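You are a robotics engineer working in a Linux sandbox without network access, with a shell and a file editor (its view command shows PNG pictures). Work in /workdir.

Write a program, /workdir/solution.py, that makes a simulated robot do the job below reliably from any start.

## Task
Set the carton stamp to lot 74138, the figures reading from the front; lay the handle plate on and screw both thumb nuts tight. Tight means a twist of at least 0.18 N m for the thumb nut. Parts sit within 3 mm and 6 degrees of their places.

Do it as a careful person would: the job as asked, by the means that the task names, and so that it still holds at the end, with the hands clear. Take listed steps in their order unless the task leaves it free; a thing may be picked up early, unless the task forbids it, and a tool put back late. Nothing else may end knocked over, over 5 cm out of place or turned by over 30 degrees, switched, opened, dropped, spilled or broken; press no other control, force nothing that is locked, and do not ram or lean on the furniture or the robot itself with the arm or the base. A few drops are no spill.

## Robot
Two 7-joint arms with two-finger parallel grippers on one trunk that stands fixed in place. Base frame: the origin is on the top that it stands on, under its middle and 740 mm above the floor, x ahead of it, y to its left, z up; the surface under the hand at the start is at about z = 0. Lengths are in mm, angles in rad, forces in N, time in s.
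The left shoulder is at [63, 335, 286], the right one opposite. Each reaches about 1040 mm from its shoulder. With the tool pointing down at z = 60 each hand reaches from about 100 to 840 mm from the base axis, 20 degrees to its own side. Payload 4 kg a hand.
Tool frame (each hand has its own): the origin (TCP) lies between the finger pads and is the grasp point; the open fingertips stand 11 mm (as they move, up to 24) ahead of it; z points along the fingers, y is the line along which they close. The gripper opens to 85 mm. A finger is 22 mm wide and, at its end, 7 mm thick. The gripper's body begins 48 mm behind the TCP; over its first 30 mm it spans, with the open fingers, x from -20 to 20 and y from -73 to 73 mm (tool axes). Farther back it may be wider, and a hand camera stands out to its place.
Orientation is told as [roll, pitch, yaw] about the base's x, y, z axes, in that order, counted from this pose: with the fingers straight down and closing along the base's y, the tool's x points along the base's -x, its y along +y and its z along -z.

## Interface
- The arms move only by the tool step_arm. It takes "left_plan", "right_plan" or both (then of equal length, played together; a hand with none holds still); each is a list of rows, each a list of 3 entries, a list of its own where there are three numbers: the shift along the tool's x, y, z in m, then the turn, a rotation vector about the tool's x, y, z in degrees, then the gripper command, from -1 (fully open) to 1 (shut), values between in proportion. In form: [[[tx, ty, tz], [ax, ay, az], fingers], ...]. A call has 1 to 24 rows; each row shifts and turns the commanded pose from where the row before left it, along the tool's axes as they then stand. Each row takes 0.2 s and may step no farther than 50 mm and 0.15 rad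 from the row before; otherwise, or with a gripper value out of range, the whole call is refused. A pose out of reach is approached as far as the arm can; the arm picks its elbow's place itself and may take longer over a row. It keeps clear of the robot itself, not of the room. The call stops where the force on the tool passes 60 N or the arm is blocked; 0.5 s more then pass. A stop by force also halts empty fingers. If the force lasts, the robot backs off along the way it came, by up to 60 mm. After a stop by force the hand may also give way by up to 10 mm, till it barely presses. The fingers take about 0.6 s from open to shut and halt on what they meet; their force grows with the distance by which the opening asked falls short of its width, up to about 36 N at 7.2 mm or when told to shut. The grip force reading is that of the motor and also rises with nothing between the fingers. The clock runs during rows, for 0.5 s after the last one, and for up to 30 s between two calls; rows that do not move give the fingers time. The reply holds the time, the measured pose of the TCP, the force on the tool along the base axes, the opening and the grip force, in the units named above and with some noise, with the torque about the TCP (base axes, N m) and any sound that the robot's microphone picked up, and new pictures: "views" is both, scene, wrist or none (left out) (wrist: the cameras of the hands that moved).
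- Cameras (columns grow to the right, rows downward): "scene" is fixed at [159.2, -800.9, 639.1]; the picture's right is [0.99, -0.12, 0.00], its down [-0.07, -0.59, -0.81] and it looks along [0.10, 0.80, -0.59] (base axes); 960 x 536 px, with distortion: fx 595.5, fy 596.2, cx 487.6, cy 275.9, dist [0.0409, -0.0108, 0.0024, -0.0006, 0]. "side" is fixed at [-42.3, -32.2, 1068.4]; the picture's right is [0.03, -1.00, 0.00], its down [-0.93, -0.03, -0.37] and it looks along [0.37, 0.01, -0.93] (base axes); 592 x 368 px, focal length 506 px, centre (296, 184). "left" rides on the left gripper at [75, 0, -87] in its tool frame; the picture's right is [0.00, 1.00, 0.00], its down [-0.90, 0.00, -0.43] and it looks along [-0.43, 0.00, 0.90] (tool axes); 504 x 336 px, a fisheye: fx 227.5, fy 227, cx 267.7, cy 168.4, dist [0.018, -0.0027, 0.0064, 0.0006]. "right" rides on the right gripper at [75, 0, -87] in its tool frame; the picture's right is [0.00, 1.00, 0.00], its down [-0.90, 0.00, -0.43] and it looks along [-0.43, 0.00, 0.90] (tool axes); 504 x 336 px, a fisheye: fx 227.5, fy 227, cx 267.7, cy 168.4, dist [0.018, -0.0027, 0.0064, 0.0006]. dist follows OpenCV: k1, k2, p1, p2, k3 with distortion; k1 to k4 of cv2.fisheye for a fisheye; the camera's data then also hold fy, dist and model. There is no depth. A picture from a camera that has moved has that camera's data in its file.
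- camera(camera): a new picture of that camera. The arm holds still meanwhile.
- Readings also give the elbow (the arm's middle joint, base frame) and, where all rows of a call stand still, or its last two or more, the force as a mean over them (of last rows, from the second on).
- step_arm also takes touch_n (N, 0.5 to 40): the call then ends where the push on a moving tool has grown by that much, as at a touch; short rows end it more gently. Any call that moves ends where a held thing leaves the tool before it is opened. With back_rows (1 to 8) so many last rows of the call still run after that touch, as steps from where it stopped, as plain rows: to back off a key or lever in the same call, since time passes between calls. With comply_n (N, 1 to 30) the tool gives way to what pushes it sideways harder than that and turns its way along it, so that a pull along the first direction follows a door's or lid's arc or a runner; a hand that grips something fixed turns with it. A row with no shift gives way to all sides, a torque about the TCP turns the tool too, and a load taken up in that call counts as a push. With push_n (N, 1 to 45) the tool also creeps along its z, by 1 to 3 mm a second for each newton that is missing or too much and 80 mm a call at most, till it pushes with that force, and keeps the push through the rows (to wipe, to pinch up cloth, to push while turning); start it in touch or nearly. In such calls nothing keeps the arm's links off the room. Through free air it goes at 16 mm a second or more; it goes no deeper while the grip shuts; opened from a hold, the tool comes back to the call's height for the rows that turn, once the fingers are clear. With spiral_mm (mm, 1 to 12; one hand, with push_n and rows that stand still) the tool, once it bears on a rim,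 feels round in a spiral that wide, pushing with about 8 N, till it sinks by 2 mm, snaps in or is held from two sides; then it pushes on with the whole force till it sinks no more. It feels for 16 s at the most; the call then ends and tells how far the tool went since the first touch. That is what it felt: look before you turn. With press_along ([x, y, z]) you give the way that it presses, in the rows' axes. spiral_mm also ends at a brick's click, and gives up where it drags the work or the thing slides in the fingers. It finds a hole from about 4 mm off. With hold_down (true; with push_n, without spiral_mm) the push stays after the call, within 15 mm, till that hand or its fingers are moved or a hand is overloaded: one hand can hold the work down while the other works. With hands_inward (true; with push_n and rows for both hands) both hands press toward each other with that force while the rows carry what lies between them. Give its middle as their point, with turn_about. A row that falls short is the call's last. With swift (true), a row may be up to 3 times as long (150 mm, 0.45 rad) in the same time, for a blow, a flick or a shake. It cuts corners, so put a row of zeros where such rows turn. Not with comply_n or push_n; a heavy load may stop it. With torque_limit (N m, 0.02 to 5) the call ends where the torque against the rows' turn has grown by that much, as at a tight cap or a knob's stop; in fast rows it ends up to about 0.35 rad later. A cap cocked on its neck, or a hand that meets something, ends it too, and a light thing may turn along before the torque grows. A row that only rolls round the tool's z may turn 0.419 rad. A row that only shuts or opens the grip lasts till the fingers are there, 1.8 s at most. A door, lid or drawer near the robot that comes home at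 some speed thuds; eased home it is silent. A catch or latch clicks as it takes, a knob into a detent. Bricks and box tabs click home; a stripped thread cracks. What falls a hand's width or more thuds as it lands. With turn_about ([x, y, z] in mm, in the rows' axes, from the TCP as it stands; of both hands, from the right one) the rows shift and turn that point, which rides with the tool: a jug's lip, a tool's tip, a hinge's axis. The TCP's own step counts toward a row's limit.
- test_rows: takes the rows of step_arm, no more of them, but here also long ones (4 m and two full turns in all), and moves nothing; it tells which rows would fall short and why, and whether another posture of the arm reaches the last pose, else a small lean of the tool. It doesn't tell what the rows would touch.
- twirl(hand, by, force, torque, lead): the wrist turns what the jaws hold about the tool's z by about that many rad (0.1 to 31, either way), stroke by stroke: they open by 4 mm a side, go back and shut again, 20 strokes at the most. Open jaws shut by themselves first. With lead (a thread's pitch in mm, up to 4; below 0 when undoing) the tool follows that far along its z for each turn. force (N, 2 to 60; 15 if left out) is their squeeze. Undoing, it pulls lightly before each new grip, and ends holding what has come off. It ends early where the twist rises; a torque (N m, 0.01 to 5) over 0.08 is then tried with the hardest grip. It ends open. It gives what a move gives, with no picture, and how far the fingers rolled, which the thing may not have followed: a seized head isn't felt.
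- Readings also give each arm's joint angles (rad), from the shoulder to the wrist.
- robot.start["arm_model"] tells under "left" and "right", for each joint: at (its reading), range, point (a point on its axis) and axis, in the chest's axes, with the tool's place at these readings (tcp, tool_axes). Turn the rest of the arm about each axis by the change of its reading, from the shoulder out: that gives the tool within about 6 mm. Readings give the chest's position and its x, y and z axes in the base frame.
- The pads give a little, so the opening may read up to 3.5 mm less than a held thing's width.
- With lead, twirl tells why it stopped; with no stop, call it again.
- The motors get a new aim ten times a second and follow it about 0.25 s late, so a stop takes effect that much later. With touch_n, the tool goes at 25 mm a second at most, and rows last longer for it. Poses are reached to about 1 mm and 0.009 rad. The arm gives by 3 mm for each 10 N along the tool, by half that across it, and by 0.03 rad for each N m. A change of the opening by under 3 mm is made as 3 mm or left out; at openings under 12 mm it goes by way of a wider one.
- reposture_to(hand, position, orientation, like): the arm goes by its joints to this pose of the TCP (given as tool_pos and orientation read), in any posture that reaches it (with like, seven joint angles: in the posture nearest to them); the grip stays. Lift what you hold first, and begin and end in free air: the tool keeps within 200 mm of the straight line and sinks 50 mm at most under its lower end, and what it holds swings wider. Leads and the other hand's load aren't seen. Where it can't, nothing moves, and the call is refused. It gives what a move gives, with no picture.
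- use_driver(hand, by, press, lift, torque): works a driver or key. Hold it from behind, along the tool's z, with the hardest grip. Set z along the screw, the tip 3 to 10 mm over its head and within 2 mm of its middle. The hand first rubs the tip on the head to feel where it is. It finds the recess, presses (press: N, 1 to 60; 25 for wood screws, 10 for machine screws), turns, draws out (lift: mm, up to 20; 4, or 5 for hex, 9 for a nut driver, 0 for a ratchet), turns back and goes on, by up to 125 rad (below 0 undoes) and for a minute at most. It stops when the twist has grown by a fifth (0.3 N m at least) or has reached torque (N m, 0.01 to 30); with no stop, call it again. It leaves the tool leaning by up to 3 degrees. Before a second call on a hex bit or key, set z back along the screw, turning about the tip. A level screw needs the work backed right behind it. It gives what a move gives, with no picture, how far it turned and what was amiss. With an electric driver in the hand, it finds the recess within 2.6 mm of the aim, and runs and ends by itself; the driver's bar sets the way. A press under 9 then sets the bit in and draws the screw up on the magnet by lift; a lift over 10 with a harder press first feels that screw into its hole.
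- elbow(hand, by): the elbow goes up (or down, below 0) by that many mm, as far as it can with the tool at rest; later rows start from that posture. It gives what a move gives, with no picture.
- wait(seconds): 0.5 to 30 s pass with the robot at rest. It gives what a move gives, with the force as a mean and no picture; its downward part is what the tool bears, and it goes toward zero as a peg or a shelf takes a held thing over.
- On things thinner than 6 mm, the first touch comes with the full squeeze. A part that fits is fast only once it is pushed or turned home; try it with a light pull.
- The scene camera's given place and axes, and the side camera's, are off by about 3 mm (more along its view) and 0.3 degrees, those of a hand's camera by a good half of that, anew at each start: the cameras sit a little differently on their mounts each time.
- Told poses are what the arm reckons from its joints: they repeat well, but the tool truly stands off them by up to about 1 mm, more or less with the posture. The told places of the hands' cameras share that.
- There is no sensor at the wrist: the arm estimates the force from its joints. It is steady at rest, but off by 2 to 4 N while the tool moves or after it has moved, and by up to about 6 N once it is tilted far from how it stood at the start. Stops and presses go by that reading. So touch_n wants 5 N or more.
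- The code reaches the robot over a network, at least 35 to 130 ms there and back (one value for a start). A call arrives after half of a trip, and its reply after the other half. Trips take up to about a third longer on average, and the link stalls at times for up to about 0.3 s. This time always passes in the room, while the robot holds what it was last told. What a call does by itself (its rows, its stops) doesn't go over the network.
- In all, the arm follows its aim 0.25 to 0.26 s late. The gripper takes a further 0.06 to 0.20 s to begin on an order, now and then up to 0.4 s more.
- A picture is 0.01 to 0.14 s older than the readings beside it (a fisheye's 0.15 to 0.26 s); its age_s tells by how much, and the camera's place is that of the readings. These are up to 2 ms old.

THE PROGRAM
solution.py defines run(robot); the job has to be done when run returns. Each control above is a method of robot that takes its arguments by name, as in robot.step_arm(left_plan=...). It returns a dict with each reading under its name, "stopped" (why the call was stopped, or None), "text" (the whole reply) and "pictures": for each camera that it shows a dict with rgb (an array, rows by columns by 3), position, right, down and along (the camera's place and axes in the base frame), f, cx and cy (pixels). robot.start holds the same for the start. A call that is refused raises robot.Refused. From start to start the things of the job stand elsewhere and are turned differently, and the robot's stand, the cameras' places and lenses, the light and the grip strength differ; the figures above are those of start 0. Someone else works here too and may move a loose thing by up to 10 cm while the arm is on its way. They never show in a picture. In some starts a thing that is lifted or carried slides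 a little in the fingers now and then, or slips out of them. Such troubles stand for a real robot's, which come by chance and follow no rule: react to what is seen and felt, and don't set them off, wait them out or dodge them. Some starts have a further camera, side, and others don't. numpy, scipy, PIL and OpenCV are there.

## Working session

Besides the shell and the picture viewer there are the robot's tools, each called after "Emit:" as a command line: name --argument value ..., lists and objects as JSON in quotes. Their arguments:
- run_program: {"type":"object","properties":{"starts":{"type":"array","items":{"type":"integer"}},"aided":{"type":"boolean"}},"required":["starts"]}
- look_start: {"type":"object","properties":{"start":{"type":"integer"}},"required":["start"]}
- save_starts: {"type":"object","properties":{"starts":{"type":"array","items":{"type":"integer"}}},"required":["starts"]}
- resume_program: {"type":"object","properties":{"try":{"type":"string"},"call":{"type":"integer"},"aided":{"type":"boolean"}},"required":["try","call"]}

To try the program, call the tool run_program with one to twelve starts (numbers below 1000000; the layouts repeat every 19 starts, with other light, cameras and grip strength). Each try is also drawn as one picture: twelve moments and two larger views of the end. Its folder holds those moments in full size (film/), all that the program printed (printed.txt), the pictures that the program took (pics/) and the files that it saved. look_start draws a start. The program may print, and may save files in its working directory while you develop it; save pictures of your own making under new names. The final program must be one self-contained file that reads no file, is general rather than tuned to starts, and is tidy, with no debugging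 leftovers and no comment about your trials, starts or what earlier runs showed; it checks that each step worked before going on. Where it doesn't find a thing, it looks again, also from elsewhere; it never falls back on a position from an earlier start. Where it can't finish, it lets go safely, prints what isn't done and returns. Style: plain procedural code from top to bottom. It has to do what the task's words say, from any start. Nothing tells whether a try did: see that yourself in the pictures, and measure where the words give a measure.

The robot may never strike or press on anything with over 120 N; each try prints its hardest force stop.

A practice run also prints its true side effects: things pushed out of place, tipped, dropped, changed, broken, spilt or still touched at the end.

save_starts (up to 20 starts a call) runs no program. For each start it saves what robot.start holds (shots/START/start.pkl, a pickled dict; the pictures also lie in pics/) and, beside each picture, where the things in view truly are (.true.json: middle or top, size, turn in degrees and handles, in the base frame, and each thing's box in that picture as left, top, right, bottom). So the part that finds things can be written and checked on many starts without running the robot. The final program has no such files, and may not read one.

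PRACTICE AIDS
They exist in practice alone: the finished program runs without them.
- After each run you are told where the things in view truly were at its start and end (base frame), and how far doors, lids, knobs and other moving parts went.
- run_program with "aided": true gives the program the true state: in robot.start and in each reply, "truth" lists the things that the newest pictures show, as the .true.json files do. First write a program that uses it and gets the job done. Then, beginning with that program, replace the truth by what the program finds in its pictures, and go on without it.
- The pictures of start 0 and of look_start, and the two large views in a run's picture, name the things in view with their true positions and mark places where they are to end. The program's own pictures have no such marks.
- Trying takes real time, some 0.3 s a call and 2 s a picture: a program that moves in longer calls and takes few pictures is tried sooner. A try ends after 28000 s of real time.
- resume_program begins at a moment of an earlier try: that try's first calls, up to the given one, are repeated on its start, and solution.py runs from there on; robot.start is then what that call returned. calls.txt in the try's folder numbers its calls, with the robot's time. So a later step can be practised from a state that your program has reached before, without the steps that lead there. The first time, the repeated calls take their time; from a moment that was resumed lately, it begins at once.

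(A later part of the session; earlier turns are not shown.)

```bash
cd /workdir && sed -n '250,300p' dev/p6_handle.py && sed -n '1,28p' dev/p7_job.py && cat dev/p5_seek.py
```

```text
def slide_clear(thing):
    """Draw a thing toward more room with the shut fingertips pressed on its top; False if that cannot be done."""
    points = carry(thing["frame"], SHAPES[thing["kind"]]["patches"][:, :3])
    top = points[points[:, 2] > points[:, 2].max() - 1.5].mean(0)
    slides = np.vstack([ring(span, 0, sides=16) for span in (50, 90)])
    swept = pose(place=np.linspace(0.15, 1, 6)[:, None, None] * slides + 2 * Z) @ thing["frame"]
    slides = slides[clearance(moved_spheres(swept, outline_spheres(thing["kind"])), boxes_of([thing]) + upright_boxes()).min(0) > 0]
    gains = room_at(thing["frame"][:3, 3] + slides, thing).clip(max=60) + 8 * state["random"].random(len(slides))
    touching = np.sign(-DOWNWARD[:, 2].round(1)) * [11, 7, fingertip(0)]  # the part of the fingertips that comes down first
    tools = pose(DOWNWARD, top) @ pose(place=-touching)
    for slide, hand in itertools.product(slides[np.argsort(-gains)[:5]], HANDS):
        paths = pose(place=[HOVER * Z, 20 * Z, 0 * Z, slide / 3, 2 * slide / 3, slide, slide + HOVER * Z]) @ tools[:, None]
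        paths = paths[(hand_clearance(paths, 0, obstacles(hand, [thing])) > 2).all(1) & in_reach(hand, paths).all(1)]
        for _, index, joints in best_paths(hand, paths, 3 * (np.pi - lean(paths[:, 0])), np.zeros(len(paths))) if len(paths) else ():
            dbg("slide", hand, thing["frame"][:3, 3], slide, paths[index, 2])
            rest(OTHER[hand])
            go(hand, paths[index], joints, 0)
            thing["views"], world["views"] = [], []
            move(hand, [shift(0, 0, 10) @ paths[index, 2]])
            if follow(hand, [shift(0, 0, -6) @ paths[index, 2]], 3, touch_n=6):
                here = state[hand]["aim"]
                follow(hand, [here, here, shift(*slide) @ here], 4, push_n=10, press_along=(-here[2, :3]).tolist())
                thing.update(frame=shift(*slide) @ thing["frame"], tries=min(thing["tries"], 1))
            move(hand, [shift(0, 0, HOVER) @ state[hand]["aim"]], 20)
            return True
    return False


def let_go(hand):
    """Free a hand after a trouble: what it still carries is stood on the table, or else lowered where it is."""
    thing = state[hand]["thing"]
    if thing is None:
        return
    state["readings"] = state["robot"].wait(seconds=1)
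    if not is_known(thing) and is_holding(hand, thing):
        try:
            move(hand, [lifted(state[hand]["aim"], 130)])
            look_in_hand(hand)
            return stand_down(hand)
        except Trouble as trouble:
            print(trouble)
        if state[hand]["thing"] and is_holding(hand, thing):
            follow(hand, [shift(0, 0, 25 - tool_of(hand)[2, 3]) @ state[hand]["aim"]], 5, touch_n=6)
    if state[hand]["thing"]:
        release(hand)


# ---------------------------------------------------------------- the steps of the job

ENTRY = dict(type=20.9, plate=23.0, nut=7.8)  # how far a thing sinks from the rim or the stud's tip to its seat
GUIDED = dict(type=14.0, plate=10.0, nut=3.5)  # from this height over its seat it slides home by itself
TIGHT, TWIST = 0.18, 0.3  # N m: the twist that counts as tight, and the one that is given


def own_seats(thing):
    """The seats at which a thing may belong, in the holder's frame."""
    seats = SEATS[thing["kind"]]
    return seats[[figure == thing["figure"] for figure in LOT]] if thing["figure"] else seats


def is_identified(thing):
    return bool(thing["views"]) and (thing["kind"] != "type" or bool(thing["figure"]))


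def sits_at(thing, seat):
    """Whether a thing has been seen in a seat; a nut may be anywhere on the thread."""
    local = inverse(world["holder"] @ seat) @ thing["frame"]
    depth = local[2, 3] + THREAD_LENGTH / 2 * (thing["kind"] == "nut")
    height, tilt = dict(type=(2.5, 0.1), plate=(2.5, 0.03), nut=(7, 0.2))[thing["kind"]]
    facing = dict(type=local[0, 0], plate=abs(local[0, 0]), nut=1)[thing["kind"]]
    return is_identified(thing) and np.hypot(*local[:2, 3]) < 3.5 and abs(depth) < height and lean(local) < tilt and facing > 0.99


def seated(kind):
    return [thing for thing in things_of(kind) if any(sits_at(thing, seat) for seat in own_seats(thing))]
# ---------------------------------------------------------------- finding the things

COUNTS = dict(plate=1, nut=2, type=8)
SURVEY_HEIGHT = 330


def forget(thing):
    world["things"] = [other for other in world["things"] if other is not thing]


def is_known(thing):
    return among(thing, world["things"])


def things_of(kind):
    return [thing for thing in world["things"] if thing["kind"] == kind]


def overview(hand, places, yaw):
    """Views from high above those of the places that the hand can get to."""
    views = []
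    for x, y in places:
        tool = pose(about(Z, yaw) @ DOWN, (x, y, SURVEY_HEIGHT))
        if hand_clearance(tool[None], FULL_GAP, obstacles(hand))[0] < 15:
            continue
        for _, _, joints in best_paths(hand, tool[None, None], [0], [FULL_GAP]):
            try:
                go(hand, tool[None], joints, FULL_GAP)
                views.append(snap(hand))
            except Trouble as trouble:
                print(trouble)
    return views


def survey_anew():
    """Views of the whole table, from other places each time."""
    number = state["surveys"] = state["surveys"] + 1
    views, stagger = [], 45 * (number % 3)
    for hand in sorted(HANDS, key=resting):
        side = 1 if hand == "left" else -1
        rest(OTHER[hand])
        places = [(380 - 110 * ((i + number) % 2), side * (stagger + 130 * i - 40)) for i in range(5)]
        views += overview(hand, places, side * np.pi / 2 * (1 if number % 2 else -1))
    return [painted(view) for view in views]


def survey():
    """Look over the table with both hands, learn the cameras' colours and mounts, and map the furniture."""
    start, views = state["robot"].start, []
    reach = max(tool_of("left")[1, 3], state["left"]["arm"]["points"][0, 1]) + 100
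    world["tall"] = [box(np.eye(4), (0, reach + 50, 500), (3000, 100, 3000))]  # until the walls have been seen
    firsts = {hand: view_of(hand, start["pictures"][hand], tool_of(hand), gap_of(hand)) for hand in HANDS}
    for hand, places, yaw in (("right", [(330, -110), (250, -240), (380, -370), (300, -500)], np.pi / 2),
                              ("left", [(330, 300), (250, 170), (380, 40)], -np.pi / 2)):
        if tool_of(hand)[2, 3] < SURVEY_HEIGHT - 20:
            move(hand, [lifted(state[hand]["aim"], SURVEY_HEIGHT)])
        own = overview(hand, places, yaw) + [firsts[hand]]
        state[hand]["table"] = table_colour(own)
        calibrate(hand, own)
        views += own
    for _ in range(4):
        try:
            map_furniture([painted(view) for view in views])
            return views
        except Trouble as trouble:
            print(trouble)
            views += survey_anew()
    raise Trouble("the stamp's cradle, rack, board and leaflet are not all found")


def screens_round(thing):
    """The boxes that may hide a part of a thing."""
    return [part for part in boxes_of([thing]) if box_distance(thing["frame"][:3, 3], *part) < 150]


def bears_out(view, thing, frame, least):
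    """Whether a view shows at least that share of a thing's edges, and its paints, in that pose."""
    shape = SHAPES[thing["kind"]]
    quality = align(shape, frame, [view], (2, 1.5), (1, 1, 1, 0.02, 0.02, 0.02), screens_round(thing))[1]
    paint = paint_score(shape, frame[None], [view])[0]
    dbg("    agree", thing["kind"], frame[:3, 3], round(np.degrees(lean(frame)), 1), np.array([quality, paint]))
    return quality + 0.1 * max(paint, 0) > least and paint > dict(type=-0.35, nut=0.1, plate=-0.3)[thing["kind"]]


def close_views(thing):
    """The newest few near views that show a thing, no two from the same direction."""
    place, chosen = middle(thing), []
    for view in reversed(world["views"]):
        sight = unit(view["camera"][:3, 3] - place)
        if all(sight @ unit(other["camera"][:3, 3] - place) < 0.9 for other in chosen) and shows_well(view, place, thing["kind"], [thing]):
            chosen.append(view)
    return chosen[:3]


def is_upright(thing):
    return lean(thing["frame"]) < np.radians(50)


def agree_on(thing, views, least):
    """Note the pose and the figure of a thing if the views agree on one."""
    frame = locate(thing["kind"], middle(thing), views, [thing], [thing["frame"]])[0]
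    if not all([bears_out(view, thing, frame, least) for view in views]):
        return False
    if any(apart(other["frame"], frame)[0] < 11 for other in things_of(thing["kind"]) if other is not thing and other["views"]):
        return False
    figure, frame = read_figure(frame, views) if thing["kind"] == "type" else (None, frame)
    thing.update(frame=frame, views=views, figure=figure)
    return True


def pin_down(thing):
    """Look at a thing from near by until the views agree on its pose and show its figure; False if they do not agree."""
    kind, looks, thing["views"] = thing["kind"], [], []
    while True:
        views = close_views(thing)
        agreed = any(agree_on(thing, views[:count], 0.33 - 0.03 * len(looks)) for count in range(len(views), 1, -1))
        if agreed and (kind != "type" or thing["figure"] or not is_upright(thing)) or len(looks) > 3 + bool(thing["views"]):
            return bool(thing["views"])
        try:
            looks.append(look_at(middle(thing), LOOK_DISTANCE[kind], views + looks[-2:], thing["frame"][:3, 2] if agreed else None, [thing]))
        except Trouble as trouble:
            print(trouble)
            return bool(thing["views"])
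        world["views"].append(looks[-1])


def seek_near(thing):
    """Find a thing again that has left its place for another near by; it is forgotten if it is not there."""
    place, world["views"] = middle(thing) * [1, 1, 0], []
    for _ in range(2):
        world["views"].append(look_at(place, 340, world["views"], but=[thing]))
    forget(thing)
    for other in sightings(thing["kind"], world["views"], 2, place):
        dbg("  near", other["frame"][:3, 3], other["score"])
        thing["frame"] = other["frame"]
        world["things"].append(thing)
        if other["score"] > 0.6 and pin_down(thing):
            return True
        forget(thing)
    return False


def examine(thing):
    """Pin a thing down where it was last seen, or else wherever it has got to near by; False if it is gone."""
    try:
        return not thing.pop("lost", False) and pin_down(thing) or seek_near(thing)
    except Trouble as trouble:
        print(trouble)
        return False


def take_stock(views):
    """Find in the views the things that are not known, and examine them."""
    missing = {kind: count - len(things_of(kind)) for kind, count in COUNTS.items() if count > len(things_of(kind))}
    candidates = {}
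    for kind, count in missing.items():
        candidates[kind] = sightings(kind, views, count + 2)
        world["things"] += candidates[kind][:count]
    for kind, count in missing.items():
        for thing in candidates[kind]:
            if not is_known(thing):
                if count == 0 or is_taken(middle(thing)):
                    continue
                world["things"].append(thing)
            count -= examine(thing)
            dbg("stock", kind, thing["frame"][:3, 3], round(np.degrees(lean(thing["frame"]))), thing["figure"], round(thing["score"], 2), bool(thing["views"]))
```

```bash
cd /workdir && cat dev/p4_things.py
```

```text
# ---------------------------------------------------------------- the things of the job

SLOT_PITCH, STUD_SPAN, HOLDER_TOP, STUD_TOP = 21.0, 80.0, 28.0, 69.0
THREAD_PITCH, THREAD_LENGTH, NUT_SEAT = 1.25, 7.5, 61.2
SEATS = dict(  # in the holder's frame; a nut's is where it rests on the start of the thread
    type=pose(place=[(SLOT_PITCH * i, 0, -1.5) for i in range(-2, 3)]), plate=shift(0, 0, 50)[None],
    nut=pose(place=[(x, 0, NUT_SEAT + THREAD_LENGTH - HOLDER_TOP) for x in (-STUD_SPAN, STUD_SPAN)]))
LEAFLET_SLOPE = pose(about(X, np.radians(60.5)))
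SHAPES = dict(
    type=dict(make_shape([(cuboid(19.3, 25.7, 1.8, 19.4), "ivory"), (cuboid(15.2, 19.6, -17.6, 1.8), "ivory"),
                          (cuboid(14.2, 18.2, -19.4, -17.6), "red")]), print_above=2),
    nut=make_shape([(lathe((27.8, -3.5), (27.8, 7.5)), "dark"), (lathe((19, -7.5), (19, -3.5)), "dark")],
                   [ring(8, 7.5, sides=12), ring(8, -7.5, sides=12)[::-1]], outline_paint="bore"),
    plate=make_shape([(cuboid(192, 26.2, -32, -24.3), "steel"), (lathe((21, -24.3), (17.5, -10)), "red"),
                      (lathe((17.5, -10), (17.5, -5), (30, 10), (32, 17), (30.4, 24), (22, 30), (10, 32)), "red")],
                     [ring(8.2, z, x, sides=12)[::way] for x in (-STUD_SPAN, STUD_SPAN) for z, way in ((-24.3, 1), (-32, -1))], 4),
    holder=make_shape([(cuboid(192, 36.2, -5, 0), "steel")], [oblong(16.5, 20.4, 0, SLOT_PITCH * i) for i in range(-2, 3)]),
    cradle=make_shape([(cuboid(236, 96, 0, 23), "blue")], spacing=6),
    board=make_shape([(cuboid(210, 150, 0, 8), "slate")], spacing=6),
    rack=make_shape([(cuboid(210, 130, 0, 8), "slate"), (cuboid(192, 112, 8, 22), "wood")], spacing=6),
    leaflet=make_shape([(carry(LEAFLET_SLOPE, cuboid(420, 305, -1, 0, y=152.5)), "paper")], spacing=12))
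FIGURES = {  # the middle lines of the printed strokes
    "0": [[(0, 7.6), (-2.6, 6.5), (-3.6, 3), (-3.6, -0.5), (-2.6, -4), (0, -5), (2.6, -4), (3.6, -0.5), (3.6, 3), (2.6, 6.5), (0, 7.6)]],
    "1": [[(-3.3, 5), (0.5, 7.6), (0.5, -4.7)], [(-3.8, -4.7), (4.2, -4.7)]],
    "2": [[(-3.6, 5), (-2.3, 7), (0, 7.6), (2.6, 6.8), (3.5, 4.5), (2, 2), (-2, -1.5), (-3.7, -4.7), (4, -4.7)]],
    "3": [[(-3.5, 5.2), (-2, 7.2), (0, 7.6), (2.6, 7), (3.5, 4.7), (2.3, 2.3), (-0.5, 1.5)],
          [(-0.5, 1.5), (2.7, 0.6), (3.9, -2), (2.7, -4.4), (0, -5), (-2.4, -4.4), (-3.7, -2.5)]],
    "4": [[(2.4, -5.2), (2.4, 7.8), (-4.3, -1.9), (4.6, -1.9)]],
    "5": [[(3.5, 7.5), (-2.9, 7.5), (-3.3, 1.6), (0.5, 3.2), (3, 2), (3.9, -1), (2.8, -4.2), (0, -5), (-2.3, -4.4), (-3.6, -2.6)]],
    "7": [[(-4, 7.5), (4, 7.5), (0.5, 1.5), (-1, -5.2)]],
    "8": [[(0, 1.6), (-2.7, 2.6), (-3.5, 5), (-2.4, 7.1), (0, 7.7), (2.4, 7.1), (3.5, 5), (2.7, 2.6), (0, 1.6)],
          [(0, 1.6), (-3, 0.5), (-3.9, -2), (-2.7, -4.4), (0, -5.1), (2.7, -4.4), (3.9, -2), (3, 0.5), (0, 1.6)]]}
LEVEL, RESTING = (20, 20, 1, 1e-3, 1e-3, 0.3), (20, 20, 0.15, 1e-3, 1e-3, 0.5)
POCKETS = pose(place=list(itertools.product((-75, -25, 25, 75), (-35, 35), [30.6])))
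LOOK_DISTANCE = dict(plate=230, nut=170, type=170)
CELL = 3.0
FLOOR = np.dstack(np.meshgrid(np.arange(0, 850, CELL), np.arange(-800, 800, CELL), indexing="ij"))


def floor_map(views, z):
    """The paints on a level plane, averaged over the views with the nearer ones counting more, and where they are known."""
    points, total, weight = np.dstack([FLOOR, np.full(FLOOR.shape[:2], z)]), 0, 0
    for view in views:
        pixels = project(view, points)
        nearness = (400 / np.linalg.norm(points - view["camera"][:3, 3], axis=2))[..., None] ** 4
        total = total + nearness * sample(view["paints"], pixels)
        weight = weight + nearness * sample(view["known"], pixels)[..., None]
    return dict(zip(PAINTS, np.moveaxis(total / (weight + 0.03), 2, 0).astype(np.float32)), known=weight[..., 0] > 0.02)


def matches(paint, size, band, count, hollow=False):
    """The places and turns at which a map best shows an oblong (or its rim alone) against its surroundings."""
    reach = int((np.hypot(*size) / 2 + band) / CELL) + 1
    offsets = np.dstack(np.meshgrid(*[np.arange(-reach, reach + 1) * CELL] * 2, [0], indexing="ij"))
    yaws, responses = np.linspace(-np.pi, 0, 48 if size[0] > 60 else 4, endpoint=False), []
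    for yaw in yaws:
        beyond = (np.abs(offsets @ about(Z, yaw))[..., :2] - np.array(size) / 2).max(2)
        inner, outer = (beyond <= 0) & (beyond > -band), (beyond > 0) & (beyond < band)
        outer |= hollow & (beyond <= -band) & (beyond > -2 * band)
        responses.append(cv2.filter2D(paint, -1, inner / inner.sum() - outer / outer.sum()) / 2)
    return peaks_of(np.max(responses, 0), yaws[np.argmax(responses, 0)], count)


def dark_discs(shade, count):
    """The places at which a map shows a disc of a nut's size that is darker than what lies on every side of it."""
    offsets = np.dstack(np.meshgrid(*[np.arange(-8, 9) * CELL] * 2))
    radius, steps = np.linalg.norm(offsets, axis=2), []
    for angle in np.arange(8) * np.pi / 4:
        sector = np.cos(heading(offsets) - angle) > 0.9
        inner, outer = sector & (np.abs(radius - 9) < 3.5), sector & (np.abs(radius - 20) < 3.5)
        steps.append(cv2.filter2D(shade, -1, inner / inner.sum() - outer / outer.sum()))
    return peaks_of(np.tanh(4 * np.sort(steps, 0)[:4].mean(0)), np.zeros(shade.shape), count)


def peaks_of(match, yaw, count):
    peaks = np.argwhere(match == ndimage.maximum_filter(match, 7))
    peaks = peaks[np.argsort(-match[tuple(peaks.T)])[:count]]
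    return [(match[i, j], pose(about(Z, yaw[i, j]), (*FLOOR[i, j], 0))) for i, j in peaks]


def find_furniture(kind, views, guesses):
    """The best of several guesses at a big thing on the table, fitted to the views."""
    fits = [(*align(SHAPES[kind], frame, views, (6, 5, 4, 3, 2, 2, 1.5), LEVEL), match) for match, frame in guesses]
    frame, quality, match = max(fits, key=lambda fit: fit[1] + fit[2])
    dbg(kind, frame[:3, 3], np.degrees(heading(frame[:3, 0])).round(1), np.array([quality, match]), np.array([f[1] + f[2] for f in fits]))
    if quality < 0.25 or match < 0.2:
        raise Trouble(f"the {kind} is not found")
    return frame


def walls(floor):
    """Walls are taken to stand where the table ends, ahead and to the left."""
    wood, boxes = ndimage.binary_opening(floor["wood"] > 0.2, np.ones((5, 5))), []
    for axis in (0, 1):
        end = FLOOR[..., axis].mean(1 - axis)[np.flatnonzero(wood.sum(1 - axis) * CELL > 90)].max()
        boxes.append(box(np.eye(4), np.eye(3)[axis] * (end + 40) + 500 * Z, 3000 - 2900 * np.eye(3)[axis]))
    return boxes


def footprint(boxes, margin):
    """The cells of the floor map that lie under or near the boxes."""
    points = np.dstack([FLOOR, np.zeros(FLOOR.shape[:2])])
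    return np.any([box_distance(points + frame[2, 3] * Z, frame, half) < margin for frame, half in boxes], 0)


def clutter(views):
    """Boxes round whatever else lies on the table."""
    floor = floor_map(views, 30)
    other = floor["known"] & (floor["wood"] < -0.5) & ~footprint(world["low"] + world["tall"], 35) & (FLOOR[..., 0] > 60)
    labels, count = ndimage.label(ndimage.binary_opening(other, np.ones((15, 15))))
    cells = [FLOOR[labels == i + 1] for i in range(count)]
    oblongs = [cv2.minAreaRect(part.astype(np.float32)) for part in cells]
    return [box(pose(about(Z, np.radians(angle)), (*centre, 40)), (0, 0, 0), (*size, 80)) for centre, size, angle in oblongs]


def facing_paint(frame, points, paint, views):
    """Of a pose and its half turn, the one that has the points on that paint."""
    frames = (frame, frame @ pose(about(Z, np.pi)))
    return max(frames, key=lambda turned: sum(sample(view["paints"], project(view, carry(turned, points)))[:, PAINTS.index(paint)].sum() for view in views))


def map_furniture(views):
    """Find the cradle with the holder, the rack, the parts board and the leaflet, and note them as obstacles."""
    floor = floor_map(views, 8)
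    cradle = find_furniture("cradle", views, matches(floor_map(views, 23)["blue"], (236, 96), 20, 2))
    board = find_furniture("board", views, matches(floor["slate"] * (floor["blue"] < 0.8), (210, 150), 20, 4))
    rack = find_furniture("rack", views, matches(-floor["wood"], (210, 130), 9, 4, hollow=True))
    leaflet = find_furniture("leaflet", views, [(match, frame @ pose(about(Z, np.pi * (frame[0, 1] < 0))) @ shift(0, -50, 0))
                                                for match, frame in matches(floor["paper"], (420, 100), 20, 6)])
    holder = max((align(SHAPES["holder"], cradle @ shift(x, y, HOLDER_TOP), views, (3, 2, 2, 1.5), LEVEL)
                  for x, y in itertools.product((-4, 0, 4), repeat=2)), key=lambda fit: fit[1])[0]
    holder[2, 3] = HOLDER_TOP
    holder = facing_paint(holder, oblong(12, 1, 0, y=-15), "red", views)
    board = facing_paint(board, oblong(110, 36, 18, y=35), "wood", views)
    board[2, 3] = rack[2, 3] = 0
    world.update(holder=holder, rack=rack)
    world["tall"] = [box(leaflet @ LEAFLET_SLOPE, (0, 153, -10), (426, 312, 26)), box(leaflet, (0, 140, 60), (426, 120, 120))]
    world["tall"] += walls(floor_map(views, 0))
    world["low"] = [box(holder, (0, 0, -16.5), (236, 96, 23)), box(holder, (0, 0, -8), (192, 36, 16)),
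                    box(rack, (0, 0, 4), (210, 130, 8)), box(rack, (0, 0, 11), (192, 112, 22)),
                    box(board, (0, 0, 4), (210, 150, 8))]
    for side in (1, -1):
        world["low"] += [box(holder, (side * STUD_SPAN, 0, 20.5), (7, 7, 41)), box(board, (side * 55, 35, 9), (10, 50, 18)),
                         box(board, (side * 35, -40, 9), (6, 6, 18))]
    for view in views:
        painted(view)
    world["clutter"] = clutter(views)
    world["low"] += world["clutter"]


def thing_boxes(thing):
    frame = thing["frame"]
    if thing["kind"] == "nut":
        return [box(frame @ pose(about(Z, i * np.pi / 3)), (0, 0, 0), (25, 14, 15)) for i in range(3)]
    return [box(frame, (corners.max(0) + corners.min(0)) / 2, np.ptp(corners, axis=0)) for corners in SHAPES[thing["kind"]]["corners"]]


def outline_spheres(kind):
    """Points on a thing's edges, as spheres without size."""
    points = SHAPES[kind]["edges"][:, :3]
    return np.pad(points[::len(points) // 70 + 1], ((0, 0), (0, 1)))


def guessed_turns(kind):
    """Ways in which a loose thing may stand, lie or lean."""
    tilts, yaws = dict(type=((0, 40, 90, 135, 180), 18), nut=((0, 20, 45, 90, 180), 8), plate=((0, 90), 24))[kind]
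    turns = [about(Z, 2 * np.pi * i / yaws) @ about(axis, np.radians(tilt)) for tilt in tilts for i in range(yaws)
             for axis in ((X, Y) if kind == "type" and tilt % 180 else (X,))
             if tilt % 180 or (i < yaws / 2 and kind != "nut") or i == 0]
    return np.array(turns)


def levelled(frame):
    """The pose with its most nearly upright axis set upright."""
    upright = np.arange(3) == np.abs(frame[2, :3]).argmax()
    up = frame[:3, :3] @ upright * np.sign(frame[2, :3] @ upright)
    turn = rot(unit(np.cross(up, Z)) * np.arccos(min(up[2], 1)))
    return pose(turn @ frame[:3, :3], frame[:3, 3])


def supports(place, radius):
    """The heights at which a thing could rest at that place."""
    found = [(box_distance(np.r_[place[:2], frame[2, 3]], frame, half * [1, 1, 100]), frame[2, 3] + half[2]) for frame, half in world["low"]]
    ground = max([0] + [top for distance, top in found if distance < -radius])
    return {ground} | {top for distance, top in found if distance < radius and top > ground}


def among(thing, things):
    return any(thing is other for other in things)


def boxes_of(but=()):
    """The low furniture and the loose things as boxes."""
    return world["low"] + [part for thing in world["things"] if not among(thing, but) for part in thing_boxes(thing)]


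def berths(kind, but):
    """The poses in which the rack or the holder would keep a thing of a kind, as far as no other has been seen there."""
    seats = world["holder"] @ SEATS[kind]
    further = dict(type=world["rack"] @ POCKETS, nut=shift(0, 0, -THREAD_LENGTH) @ seats, plate=[])[kind]
    others = [other["frame"] for other in things_of(kind) if other["views"] and not among(other, but)]
    return [berth for berth in [*seats, *further] if all(apart(berth, other)[0] > 11 for other in others)]


def refit(kind, guesses, views, but=()):
    """Fit a loose thing's edges from each guess, both freely and resting level: the best pose and its quality."""
    shape, place, fits = SHAPES[kind], guesses[0][:3, 3], []
    screens = [(frame, half) for frame, half in boxes_of(but) if box_distance(place, frame, half) < 150]
    for guess in guesses:
        fits.append((*align(shape, guess, views, (5, 4, 3, 2, 2, 1.5), screens=screens), 0.0))
        for level in (levelled(guess), levelled(fits[-1][0])):
            for height in supports(level[:3, 3], 60 if kind == "plate" else 8):
                rise = height - lowest(shape, level)
                if abs(rise) < 8:
                    fit = align(shape, shift(0, 0, rise) @ level, views, (4, 3, 2, 2, 1.5), RESTING, screens)
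                    fits.append((*fit, 0.1 if kind == "type" and level[2, 2] > 0.9 else 0.05))
    for berth in berths(kind, but):
        if apart(np.array(guesses), berth)[0].min() < 15:
            slack = dict(type=(3, 3, 0.15, 1e-3, 1e-3, 0.03), nut=(3, 3, 3, 1e-3, 1e-3, 1e-3), plate=(3, 3, 1, 0.01, 0.02, 0.02))[kind]
            fits.append((*align(shape, berth, views, (5, 4, 3, 2, 1.5), slack, screens, berth[:3, :3]), dict(type=0.2, nut=0.3, plate=0.1)[kind]))
    frames, quality, bonus = (np.array(column) for column in zip(*fits))
    room = clearance(moved_spheres(frames, outline_spheres(kind)), screens)
    unlikely = np.maximum(np.abs(room) - 1.5, 0) * (bonus == 0)
    best = np.argmax(quality + bonus + 0.3 * paint_score(shape, frames, views) - 0.04 * unlikely)
    return frames[best], quality[best]


def poses_near(kind, place):
    """Guesses at the pose of a loose thing near a place."""
    offsets = np.array(list(itertools.product((-7, 0, 7), repeat=3)))[::1 if kind == "nut" else 2]
    frames = pose(guessed_turns(kind)[:, None], place + offsets).reshape(-1, 4, 4) @ shift(0, 0, -14 * (kind == "plate"))
    frames[:, 2, 3] -= np.minimum(lowest(SHAPES[kind], frames), 0)
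    return frames


def locate(kind, place, views, but=(), guesses=()):
    """The pose of a loose thing near a place, and how well the views agree with it."""
    frames, guesses = poses_near(kind, place), list(guesses)
    stances = np.round(lean(frames) / 0.8)
    for stance in np.unique(stances):
        guesses += search(SHAPES[kind], frames[stances == stance], views, 3, 0.07 if kind == "plate" else 0.15)
    return refit(kind, guesses, views, but)


def middle(thing):
    """The point by which a thing is sought and looked at: the plate's knob, or else its centre."""
    return spot(thing["frame"], (0, 0, 14 * (thing["kind"] == "plate")))


def showing(views, place, but=()):
    """The views in which a place can be seen, the nearest first."""
    boxes = [part for part in boxes_of(but) if box_distance(place, *part) > 12]
    views = [view for view in views if sample(view["known"], project(view, place + cuboid(16, 16, 0, 0))).mean() > 0.45
             and not blocked(view["camera"][:3, 3], place, boxes)]
    return sorted(views, key=lambda view: np.linalg.norm(view["camera"][:3, 3] - place))


def shows_well(view, place, kind, but=()):
    """Whether a view is from near by and has all of a thing at that place in sight, away from the picture's rim."""
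    sight = place - view["camera"][:3, 3]
    near = np.linalg.norm(sight) < LOOK_DISTANCE[kind] + 65 and unit(sight) @ view["camera"][:3, 2] > 0.65
    return near and sample(view["open"], project(view, place + cuboid(26, 26, -12, 20))).min() > 0.5 and bool(showing([view], place, but))


def blobs(kind, views, near):
    """Places where the views show a patch of a kind's paint and size, with how clearly they do."""
    heights, sunk = dict(type=((20, 39, 50), 15), nut=((13, 21, 36, 70), 5), plate=((22, 45, 66, 98), 10))[kind]
    spots, found = [], []
    for z in heights:
        floor = floor_map(views, z)
        peaks = dark_discs(floor["shade"], 30) if kind == "nut" else matches(floor["red"], [15 if kind == "type" else 28] * 2, 10, 30)
        peaks += matches(floor["ivory"], (20, 20), 10, 30) if kind == "type" else []
        spots += [(match, frame[:3, 3] + (z - sunk) * Z) for match, frame in peaks]
    for match, place in sorted(spots, key=lambda spot: -spot[0]):
        wanted = place[1] > -700 if near is None else np.linalg.norm((place - near)[:2]) < 150
        if match > 0.3 and wanted and all(np.linalg.norm(place - other) > 14 for _, other in found):
            found.append((match, place))
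    return found[:40]


def is_taken(place):
    """Whether something that is already known stands at a place."""
    boxes = [part for thing in world["things"] for part in thing_boxes(thing)] + world["tall"] + world["clutter"]
    return min(box_distance(place, *part) for part in boxes) < 4


def sightings(kind, views, count, near=None):
    """So many of the likeliest places of things of a kind that are not yet known, as rough records."""
    shape, rough, found = SHAPES[kind], [], []
    for match, place in blobs(kind, views, near):
        seeing = [] if is_taken(place) else showing(views, place)[:3]
        if seeing:
            rough.append((match + 0.5 * paint_score(shape, poses_near(kind, place)[::2], seeing).max(), match, place, seeing))
    for _, match, place, seeing in sorted(rough, key=lambda entry: -entry[0]):
        if len(found) < count + 3 and all(np.linalg.norm(place - middle(thing)) > 20 for thing in found):
            frame, quality = locate(kind, place, seeing)
            paint = paint_score(shape, frame[None], seeing)[0]
            score = match + max(paint, 0.1) * min(quality, 0.55) * 2
            thing = dict(kind=kind, frame=frame, score=score, views=[], figure=None, tries=0)
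            if not is_taken(middle(thing)) and all(np.linalg.norm(middle(thing) - middle(other)) > 18 for other in found):
                found.append(thing)
    return sorted(found, key=lambda thing: -thing["score"])[:count]


def figure_picture(strokes):
    """A type's top as it should look, two pixels to the mm."""
    picture = np.zeros((22 * 8 + 4, 15 * 8 + 4), np.float32)
    for line, width in [(line, 17) for line in strokes] + [([(-6.3, -10.2), (6.3, -10.2)], 9)]:
        cv2.polylines(picture, [(np.array(line) * [8, -8] + [62, 82]).astype(np.int32)], False, 1, width)
    return -cv2.GaussianBlur(picture, (0, 0), 5)[2::4, 2::4]


def read_figure(frame, views):
    """The figure on a type's top (None if it is unclear), and the type's pose with y toward the figure's head."""
    across, down = np.meshgrid(np.arange(-19, 20) / 2, np.arange(-24, 29) / 2)
    face = np.dstack([across, -down, np.full(across.shape, 19.4)])
    frames, scores, weight = (frame, frame @ pose(about(Z, np.pi))), np.zeros((2, len(FIGURES))), 1e-6
    for view in views:
        sight = view["camera"][:3, 3] - frame[:3, 3]
        worth = max(unit(sight) @ frame[:3, 2] - 0.3, 0) * (170 / np.linalg.norm(sight)) ** 2
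        if worth and sample(view["open"], project(view, carry(frame, face))).min() > 0.9:
            weight += worth
            for i, turned in enumerate(frames):
                seen = np.log(sample(view["smooth"], project(view, carry(turned, face))).sum(2) + 20)
                ink = -cv2.morphologyEx(seen, cv2.MORPH_BLACKHAT, np.ones((9, 9), np.uint8))
                scores[i] += [worth * cv2.matchTemplate(ink, figure_picture(strokes), cv2.TM_CCOEFF_NORMED).max() for strokes in FIGURES.values()]
    turn, index = np.unravel_index(scores.argmax(), scores.shape)
    second, best = np.sort(scores.ravel())[-2:] / weight
    dbg("figure", list(FIGURES)[index], np.array([best, second, weight]))
    return list(FIGURES)[index] if best > 0.79 and best > second + 0.05 and weight > 0.2 else None, frames[turn]
```

```bash
cd /workdir && cat dev/p2_camera.py dev/p3_shapes.py
```

```text
# ---------------------------------------------------------------- hand cameras

NOMINAL_MOUNT = pose(about(Y, np.radians(-25.5)) @ about(Z, np.pi / 2), (75, 0, -87))
DOWNWARD = np.array([about(Z, yaw) @ rot(0.35 * tilt) @ DOWN for yaw in np.arange(12) * np.pi / 6 for tilt in (0 * Z, X, -X, Y, -Y)])
DISC = cv2.getStructuringElement(cv2.MORPH_ELLIPSE, (9, 9))
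PAINTS = ("wood", "ivory", "red", "blue", "slate", "dark", "bore", "steel", "paper", "shade")


def above(values, limit, width):
    return np.clip((values - limit) / width, -1, 1)


def colours_of(rgb):
    """Warmth, greenness and lightness of each pixel."""
    red, green, blue = np.moveaxis(np.log(cv2.GaussianBlur(rgb.astype(np.float32), (0, 0), 0.9) + 4), 2, 0)
    return np.dstack([red - blue, green - (red + blue) / 2, (red + green + blue) / 3])


def table_colour(pictures):
    """The colour of the well-lit table, which fills most of the pictures."""
    colours = np.vstack([colours_of(picture["rgb"])[20:200:3, 90:420:3].reshape(-1, 3) for picture in pictures])
    colours = colours[colours[:, 2] > np.percentile(colours[:, 2], 40)]
    return np.median(colours[colours[:, 0] > np.percentile(colours[:, 0], 80) - 0.15], 0)


def paint_maps(rgb, table):
    """How much each pixel looks like each paint, from -1 to 1; colours are judged against the table's."""
    warmth, green, light = np.moveaxis(colours_of(rgb) - table.astype(np.float32), 2, 0)
    lit = light[(np.abs(warmth) < 0.09) & (light > -0.7)]
    light = light - (np.percentile(lit, 65) if len(lit) > 3000 else 0)
    unprinted = cv2.morphologyEx(light, cv2.MORPH_CLOSE, DISC)
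    around = cv2.morphologyEx(light, cv2.MORPH_CLOSE, np.ones((45, 45), np.uint8))
    reddish = np.minimum(above(0.15 * warmth - green, 0.13, 0.05), above(light, -2.6, 0.3))
    grey = above(-warmth, 0.13 + 0.1 * np.minimum(light, 0), 0.06)
    maps = dict(wood=[-grey, -reddish, above(light, -2.2, 0.3)],
                ivory=[grey, above(warmth, -0.35, 0.05), above(unprinted, -0.85, 0.25), -reddish],
                red=[reddish],
                blue=[above(-warmth, 0.48 - 0.13 * np.minimum(light, 0), 0.06), above(-green, -0.12, 0.05)],
                slate=[above(-warmth, 0.22, 0.08), above(-light, 0.05, 0.12), above(-green, -0.12, 0.05)],
                dark=[above(-warmth, 0.0, 0.12), above(-light, 0.5, 0.15), above(around - light, 0.25, 0.2)],
                bore=[above(cv2.morphologyEx(light, cv2.MORPH_BLACKHAT, np.ones((17, 17), np.uint8)), 0.3, 0.3), above(-light, 0.7, 0.3)],
                steel=[grey, above(warmth, -0.5, 0.06), above(light, -0.45 + 0.5 * above(-warmth, 0.42, 0.05).clip(0), 0.25)],
                paper=[grey, above(unprinted, -0.45, 0.25), above(warmth, -0.45, 0.05)], shade=[-light])
    return np.dstack([np.min(maps[paint], 0) for paint in PAINTS])


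def finger_boxes(gap):
    """The parts of the hand that its camera sees, in the tool frame."""
    tip, boxes = fingertip(gap), [box(np.eye(4), (0, 0, -95), (44, 90, 66))]
    for side in (1, -1):
        knee, hip = np.array([0, side * (gap / 2 + 16), tip - 44]), np.array([0, side * 45, -75])
        boxes += [box(np.eye(4), (0, side * (gap / 2 + 4), tip - 19), (23, 9, 39)),
                  box(np.eye(4), (0, side * (gap / 2 + 10), tip - 26), (20, 10, 36)),
                  box(np.eye(4), (knee + hip) / 2, (36, abs(knee[1] - hip[1]) + 28, knee[2] - hip[2] + 12))]
    return boxes


def uncovered(view, boxes):
    """A mask of the pixels that look at the table past all of the boxes."""
    height, width = view["rgb"].shape[:2]
    eye = view["camera"][:3, 3]
    sights = rays(view, np.dstack(np.meshgrid(np.arange(1, width, 3.0), np.arange(1, height, 3.0))))
    ends = eye + sights * (eye[2] / np.maximum(-sights[..., 2:], 0.1))
    return cv2.resize((~blocked(eye, ends, boxes)).astype(np.float32), (width, height))


def view_of(hand, picture, tool, gap):
    """A picture with its lens, the pose of the tool that carried the camera, and maps made from it."""
    rgb = picture["rgb"]
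    view = dict(hand=hand, tool=tool, gap=gap, rgb=rgb, focal=np.array([picture["f"], picture["fy"]]),
                centre=np.array([picture["cx"], picture["cy"]]), dist=np.array(picture["dist"]),
                camera=tool @ state[hand]["mount"], smooth=cv2.GaussianBlur(rgb.astype(np.float32), (0, 0), 0.6))
    view["unprinted"] = cv2.morphologyEx(view["smooth"], cv2.MORPH_CLOSE, DISC)
    lens = cv2.circle(np.zeros(rgb.shape[:2], np.float32), view["centre"].astype(int), 250, 1, -1)
    lens *= uncovered(view, [(tool @ frame, half) for frame, half in finger_boxes(gap)])
    view["open"] = cv2.erode(lens, np.ones((5, 5), np.uint8), borderValue=0)
    view["known"] = view["open"] * uncovered(view, stand_boxes() + arm_boxes("left")[:-1] + arm_boxes("right")[:-1])
    return view


def painted(view):
    """Add the paint maps to a view, without the walls and the leaflet, which are as pale as the types."""
    view["known"] = view["known"] * uncovered(view, world["tall"])
    view["paints"] = paint_maps(view["rgb"], state[view["hand"]]["table"]) * view["known"][..., None]
    return view


def snap(hand):
    """A view from a hand's camera, once the arm has come to rest."""
    state["readings"] = state["robot"].wait(seconds=0.5)
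    return view_of(hand, state["robot"].camera(camera=hand)["pictures"][hand], tool_of(hand), gap_of(hand))


def bend_of(view, angle):
    square, (a, b, c, d) = angle * angle, view["dist"]
    return 1 + square * (a + square * (b + square * (c + square * d)))


def project(view, points):
    """Pixels of points in the base frame."""
    local = (points - view["camera"][:3, 3]) @ view["camera"][:3, :3]
    radius = np.hypot(local[..., 0], local[..., 1]) + 1e-9
    angle = np.arctan2(radius, local[..., 2])
    return local[..., :2] * (angle * bend_of(view, angle) / radius)[..., None] * view["focal"] + view["centre"]


def rays(view, pixels):
    """Unit directions of pixels in the base frame."""
    flat = (pixels - view["centre"]) / view["focal"]
    radius = np.linalg.norm(flat, axis=-1) + 1e-9
    angle = radius
    for _ in range(6):
        angle = radius / bend_of(view, angle)
    local = np.concatenate([flat * (np.sin(angle) / radius)[..., None], np.cos(angle)[..., None]], -1)
    return local @ view["camera"][:3, :3].T


def blocked(eye, points, boxes):
    """Whether a box stands between the eye (or each of many eyes) and each point."""
    hidden = np.zeros(np.broadcast_shapes(eye.shape, points.shape)[:-1], bool)
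    for frame, half in boxes:
        start, way = (eye - frame[:3, 3]) @ frame[:3, :3], (points - eye) @ frame[:3, :3] + 1e-9
        one, two = (-half - start) / way, (half - start) / way
        enter, leave = np.minimum(one, two).max(-1), np.maximum(one, two).min(-1)
        hidden |= (enter < leave) & (enter < 0.998) & (leave > 0)
    return hidden


def look_at(target, distance, earlier=(), facing=None, but=()):
    """A view of a point from about that distance, from a direction unlike those of earlier views."""
    sights = unit(np.array([(0, 0.05, 1), (0, -0.3, 1), (0.45, -0.15, 1), (-0.45, -0.15, 1), (0, 0.3, 1)]))
    offsets = carry(NOMINAL_MOUNT, np.vstack([sights * distance, sights * (distance + 45)]))
    tools = pose(DOWNWARD[:, None], target - np.einsum("tij,sj->tsi", DOWNWARD, offsets)).reshape(-1, 4, 4)
    eyes = spot(tools, NOMINAL_MOUNT[:3, 3])
    bearings = unit(eyes - target)
    costs = 1.5 * np.abs(np.arccos(bearings[:, 2]) - 0.5) + 1.2 * (np.pi - lean(tools))
    if facing is not None:
        costs = 4 * np.arccos(bearings @ unit(facing)) + 0.5 * (np.pi - lean(tools))
    costs += 0.03 * (np.linalg.norm(eyes - target, axis=1) - distance) + 0.15 * state["random"].random(len(costs))
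    for view in earlier:
        costs += 8 * np.maximum(0.8 - np.arccos(np.clip(bearings @ unit(view["camera"][:3, 3] - target), -1, 1)), 0)
    options = []
    for hand in HANDS:
        usable = in_reach(hand, tools) & (bearings[:, 2] > 0.5)
        for gap in (FULL_GAP, 40):
            usable[usable] = hand_clearance(tools[usable], gap, obstacles(hand)) > 18 if usable.any() else False
        total = costs + 4.0 * blocked(eyes, target, obstacles(hand, but))
        total += 0.3 * apart(tools, state[hand]["aim"])[1] * (not resting(hand))
        picks = np.flatnonzero(usable)[np.argsort(total[usable])][:40]
        if len(picks):
            best = itertools.islice(best_paths(hand, tools[picks, None], total[picks], [FULL_GAP] * len(picks)), 2)
            options += [(cost, hand, tools[picks[index]], joints) for cost, index, joints in best]
    for _, hand, tool, joints in sorted(options, key=lambda option: option[0]):
        try:
            rest(OTHER[hand])
            go(hand, tool[None], joints, FULL_GAP)
            return painted(snap(hand))
        except Trouble as trouble:
            print(trouble)
    raise Trouble("no camera can be brought to look there")


# ---------------------------------------------------------------- shapes, and fitting them to pictures

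def cuboid(width, depth, bottom, top, x=0.0, y=0.0):
    return np.array(list(itertools.product((x - width / 2, x + width / 2), (y - depth / 2, y + depth / 2), (bottom, top))))


def ring(diameter, z, x=0.0, y=0.0, sides=24):
    angles = np.arange(sides) * 2 * np.pi / sides
    return np.column_stack([x + diameter / 2 * np.cos(angles), y + diameter / 2 * np.sin(angles), np.full(sides, z)])


def lathe(*profile, x=0.0, y=0.0):
    """The corners of a round body, from its (diameter, z) pairs."""
    return np.vstack([ring(diameter, z, x, y) for diameter, z in profile])


def oblong(width, depth, z, x=0.0, y=0.0):
    return cuboid(width, depth, z, z, x, y)[[0, 4, 6, 2]]


def along_edge(a, b, normals, spacing):
    """Rows of point, direction, the two face normals and length, for pieces of an edge."""
    count = max(1, round(np.linalg.norm(b - a) / spacing))
    return [np.r_[a + (b - a) * (i + 0.5) / count, unit(b - a), normals[0], normals[1], np.linalg.norm(b - a) / count]
            for i in range(count)]


def make_shape(parts, outlines=(), spacing=3.0, outline_paint=None):
    """A shape from convex parts (corners, paint) and flat outlines drawn on it, counter-clockwise from outside."""
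    edges, patches, paints, planes = [], [], [], []
    for corners, paint in parts:
        hull = ConvexHull(corners)
        normals = hull.equations[:, :3]
        planes.append(np.unique(hull.equations.round(5), axis=0).astype(np.float32))
        for i, (triangle, neighbours) in enumerate(zip(hull.simplices, hull.neighbors)):
            for k, j in enumerate(neighbours):
                if i < j and normals[i] @ normals[j] < 0.9999:
                    edges += along_edge(*corners[np.delete(triangle, k)], normals[[i, j]], spacing)
        triangles = corners[hull.simplices]
        sides = triangles[:, 1:] - triangles[:, :1]
        areas = np.linalg.norm(np.cross(sides[:, 0], sides[:, 1]), axis=1) / 2
        order = np.lexsort(normals.round(3).T)
        count = int(areas.sum() / (1.6 * spacing) ** 2) + 12
        which = order[np.searchsorted(np.cumsum(areas[order]), (np.arange(count) + 0.5) * areas.sum() / count)]
        shares = np.outer(np.arange(count) + 0.5, [0.7548777, 0.5698403]) % 1
        shares = np.where(shares.sum(1, keepdims=True) > 1, 1 - shares, shares)
        points = triangles[which, 0] + np.einsum("ns,nsi->ni", shares, sides[which])
        patches.append(np.column_stack([points, normals[which], np.full(count, areas.sum() / count)]))
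        paints += [paint] * count
    for corners in outlines:
        normal = unit(np.cross(corners[1] - corners[0], corners[2] - corners[1]))
        for a, b in zip(corners, np.roll(corners, -1, 0)):
            edges += along_edge(a, b, (normal, normal), spacing)
            if outline_paint:
                patches.append(np.r_[(a + corners.mean(0)) / 2, normal, 25])
                paints.append(outline_paint)
    edges, patches = np.array(edges), np.vstack(patches)
    bare = ~inside(planes, patches[:, :3] + 0.3 * patches[:, 3:6])
    edges = edges[~inside(planes, edges[:, :3] + 0.1 * (edges[:, 6:9] + edges[:, 9:12]))]
    return dict(edges=edges, patches=patches[bare], paints=np.array(paints)[bare], planes=planes,
                corners=[corners for corners, _ in parts])


def inside(planes, points):
    return np.any([(points @ part[:, :3].T + part[:, 3]).max(-1) < 0 for part in planes], 0)


def shows(shape, edges, eye):
    """Whether each piece of edge is an outline or a crease, and not hidden by the shape, for an eye (or each of many) in its frame."""
    sights = (edges[:, :3] - eye).astype(np.float32)
    one, two = -(unit(sights) * edges[:, 6:9]).sum(-1), -(unit(sights) * edges[:, 9:12]).sum(-1)
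    sharp = (edges[:, 6:9] * edges[:, 9:12]).sum(1)
    sharp = (sharp < 0.6) | (sharp > 0.9999)
    shown = ((one * two < 0) | (sharp & (np.minimum(one, two) > 0.15))) & (np.maximum(one, two) > 0.15 * sharp)
    sights, eyes = sights[shown], np.broadcast_to(eye, sights.shape)[shown].astype(np.float32)
    hidden = np.zeros(len(sights), bool)
    for part in shape["planes"]:
        speed = part[:, :3] @ sights.T + 1e-9
        crossing = -(part[:, :3] @ eyes.T + part[:, 3:] + 0.2) / speed
        enter, leave = np.where(speed < 0, crossing, -np.inf).max(0), np.where(speed > 0, crossing, np.inf).min(0)
        hidden |= (enter < leave) & (enter < 1) & (leave > 0)
    shown[shown] = ~hidden
    return shown


def sample(image, pixels):
    flat = pixels.reshape(len(pixels), -1, 2).astype(np.float32)
    return cv2.remap(image, flat, None, cv2.INTER_LINEAR).reshape(pixels.shape[:-1] + image.shape[2:])


def seen_edges(shape, frame, view, screens):
    """The pieces of edge that a view shows of the shape in that pose."""
    eye = view["camera"][:3, 3]
    edges = shape["edges"][shows(shape, shape["edges"], spot(inverse(frame), eye))]
    points = carry(frame, edges[:, :3])
    return edges[~blocked(eye, points, screens) & (sample(view["open"], project(view, points)) > 0.99)] if len(edges) else edges


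def edge_offsets(shape, frame, view, reach, screens=()):
    """For each visible piece of edge: its point, its normal in the picture, how far off the picture's edge lies, and its strength."""
    edges = seen_edges(shape, frame, view, screens)
    if not len(edges):
        return edges, edges[:, :3], edges[:, :2], edges[:, 0], edges[:, 0]
    points = carry(frame, edges[:, :3])
    pixels = project(view, points)
    along = project(view, points + edges[:, 3:6] @ frame[:3, :3].T * 0.1) - pixels
    length = np.linalg.norm(along, axis=1) * 10 * edges[:, 12]
    along = unit(along)
    across = along[:, ::-1] * [-1, 1]
    steps = np.arange(-reach - 1, reach + 1.1, 0.5)
    grid = pixels[:, None, None] + steps[:, None, None] * across[:, None, None] + np.array([[-1], [0], [1]]) * along[:, None, None]
    printed = edges[:, 2, None, None] > shape.get("print_above", np.inf)
    profile = np.where(printed, sample(view["unprinted"], grid).mean(2), sample(view["smooth"], grid).mean(2))
    slopes = np.linalg.norm(profile[:, 2:] - profile[:, :-2], axis=2)
    peaks = (slopes[:, 1:-1] >= slopes[:, 2:]) & (slopes[:, 1:-1] >= slopes[:, :-2])
    contrast = slopes[:, 1:-1] / (profile[:, 2:-2].mean(2) + 25)
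    strength = peaks * contrast ** 2 / (contrast ** 2 + 0.08 ** 2)
    best = (strength * np.exp(-(steps[2:-2] / reach) ** 2 / 1.5)).argmax(1)
    before, peak, after = (slopes[np.arange(len(best)), best + i] for i in range(3))
    offsets = steps[2:-2][best] + np.clip(0.25 * (after - before) / (2 * peak - before - after + 1e-6), -0.25, 0.25)
    return edges, points, across, offsets, strength[np.arange(len(best)), best] * np.minimum(length, 6)


def motion_rates(view, points, across, frame):
    """How fast the points cross their edges in the picture as the frame shifts along and turns about its own axes."""
    pixels = project(view, points)
    rates = np.column_stack([((project(view, points + 0.01 * axis) - pixels) * across).sum(1) * 100 for axis in frame[:3, :3].T])
    return np.hstack([rates, np.cross(carry(inverse(frame), points), rates)])


def align(shape, frame, views, reaches=(4, 3, 2, 2, 1.5, 1.5), slack=(30, 30, 30, 1, 1, 1), screens=(), axes=np.eye(3)):
    """Fit a shape's edges to the pictures; slack tells how far it may be off along and about the given axes.

    Returns the pose and the share of the edges' length that is found in the pictures."""
    first, basis = frame, np.kron(np.eye(2), axes.T @ frame[:3, :3])
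    stiffness = basis.T / np.square(slack) @ basis
    for reach in reaches:
        away = inverse(first) @ frame
        matrix, pull = stiffness, -stiffness @ np.r_[away[:3, 3], rotvec(away[:3, :3])]
        found = total = 0
        for view in views:
            edges, points, across, offsets, strength = edge_offsets(shape, frame, view, reach, screens)
            weights = 0.1 * strength / (1 + (3 * offsets / reach) ** 2)
            rates = motion_rates(view, points, across, frame)
            matrix, pull = matrix + rates.T * weights @ rates, pull + rates.T @ (weights * offsets)
            found += (strength * np.exp(-offsets ** 2)).sum()
            scale = view["focal"][0] / np.linalg.norm(np.vstack([frame[:3, 3], points]) - view["camera"][:3, 3], axis=1)
            total += max(np.minimum(edges[:, 12] * scale[1:], 6).sum(), 90 * scale[0])
        step = np.linalg.solve(matrix, pull)
        frame = frame @ pose(rot(step[3:]), step[:3])
    return frame, found / total


def calibrate(hand, views):
    """Find how the camera really sits on its hand from where it sees the open finger pads."""
    outline, edges = np.array([(9.6, 50.1, 1), (9.6, 50.1, 8.8), (9.6, 42.1, 8.8), (-9.6, 42.1, 8.8), (-9.6, 42.1, -21)]), []
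    for line in (outline, outline * [1, -1, 1]):
        for a, b in zip(line, line[1:]):
            edges += along_edge(a, b, (-Z, -Z), 1.5)
    pads = dict(edges=np.array(edges), planes=[])
    own = [dict(view, camera=NOMINAL_MOUNT, open=np.ones_like(view["open"])) for view in views]
    fits = [align(pads, shift(*guess), own, (5, 4, 3, 2, 1.5, 1.5), (5, 5, 5, 1e-4, 1e-4, 1e-4))
            for guess in itertools.product((-3, 0, 3), repeat=3)]
    state[hand]["mount"] = inverse(max(fits, key=lambda fit: fit[1])[0]) @ NOMINAL_MOUNT
    for view in views:
        view["camera"] = view["tool"] @ state[hand]["mount"]


def paint_score(shape, frames, views):
    """For many poses of a shape, how well the pictures show its paints where its faces would be."""
    patches, channel = shape["patches"], np.array([PAINTS.index(paint) for paint in shape["paints"]])
    points = carry(frames, patches[:, :3]).astype(np.float32)
    normals = (patches[:, 3:6] @ np.swapaxes(frames[:, :3, :3], 1, 2)).astype(np.float32)
    doubt = 0.25 + 0.75 * normals[..., 2].clip(0)  # upright faces take on the table's colour
    total = 0
    for view in views:
        facing = np.einsum("hpi,hpi->hp", unit(view["camera"][:3, 3].astype(np.float32) - points), normals).clip(0)
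        height, width = view["open"].shape
        column, row = np.moveaxis(project(view, points).round().astype(int).clip(0, (width - 1, height - 1)), 2, 0)
        match = view["paints"][row, column, channel]
        total = total + (facing * np.where(match < 0, 1.4 * doubt * match, match)) @ patches[:, 6]
    return total / len(views) / (patches[:, 6].sum() / 4)


def lowest(shape, frames):
    return (frames[..., 2, :3] @ np.vstack(shape["corners"]).T).min(-1) + frames[..., 2, 3]


def outline_score(shape, frames, views):
    """For many poses of a shape, the share of its visible edges at which the pictures change in colour."""
    edges, total = shape["edges"][::len(shape["edges"]) // 90 + 1], 0
    points, onward = carry(frames, edges[:, :3]), carry(frames, edges[:, :3] + 0.1 * edges[:, 3:6])
    for view in views:
        shown = shows(shape, edges, spot(inverse(frames), view["camera"][:3, 3])[:, None]) * edges[:, 12]
        pixels = project(view, points)
        across = unit(project(view, onward) - pixels)[..., ::-1] * [-1.5, 1.5]
        one, two = sample(view["smooth"], pixels + across), sample(view["smooth"], pixels - across)
        contrast = np.linalg.norm(one - two, axis=2) / ((one + two).mean(2) / 2 + 25)
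        shown *= sample(view["open"], pixels)
        total = total + (shown * contrast ** 2 / (contrast ** 2 + 0.25 ** 2)).sum(1) / np.maximum(shown.sum(1), 30)
    return total / len(views)


def search(shape, frames, views, step, turn):
    """From many guesses, climb to the two distinct poses that suit the pictures' paints and edges best."""
    random = np.random.default_rng(0)
    frames = frames[np.argsort(-paint_score(shape, frames, views))[:200]]
    scores = paint_score(shape, frames, views) + 2 * outline_score(shape, frames, views)
    for keep, scale in ((50, 1), (36, 1), (26, 0.8), (18, 0.6), (14, 0.5), (10, 0.4), (8, 0.3), (8, 0.2)):
        best = np.argsort(-scores)[:keep]
        frames, scores = frames[best], scores[best]
        trials = np.repeat(frames, 8, 0)
        trials[:, :3, 3] += random.normal(size=(len(trials), 3)) * step * scale
        trials[:, :3, :3] = rot(random.normal(size=(len(trials), 3)) * turn * scale) @ trials[:, :3, :3]
        trials[:, 2, 3] -= np.minimum(lowest(shape, trials) + 1, 0)
        tried = (paint_score(shape, trials, views) + 2 * outline_score(shape, trials, views)).reshape(-1, 8)
        better = np.flatnonzero(tried.max(1) > scores)
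        frames[better], scores[better] = trials[8 * better + tried[better].argmax(1)], tried[better].max(1)
    frames = frames[np.argsort(-scores)]
    distinct = (apart(frames, frames[0])[0] > step) | (frames[:, :3, 2] @ frames[0, :3, 2] < 0.97)
    return [frames[0], *frames[distinct][:1]]
```

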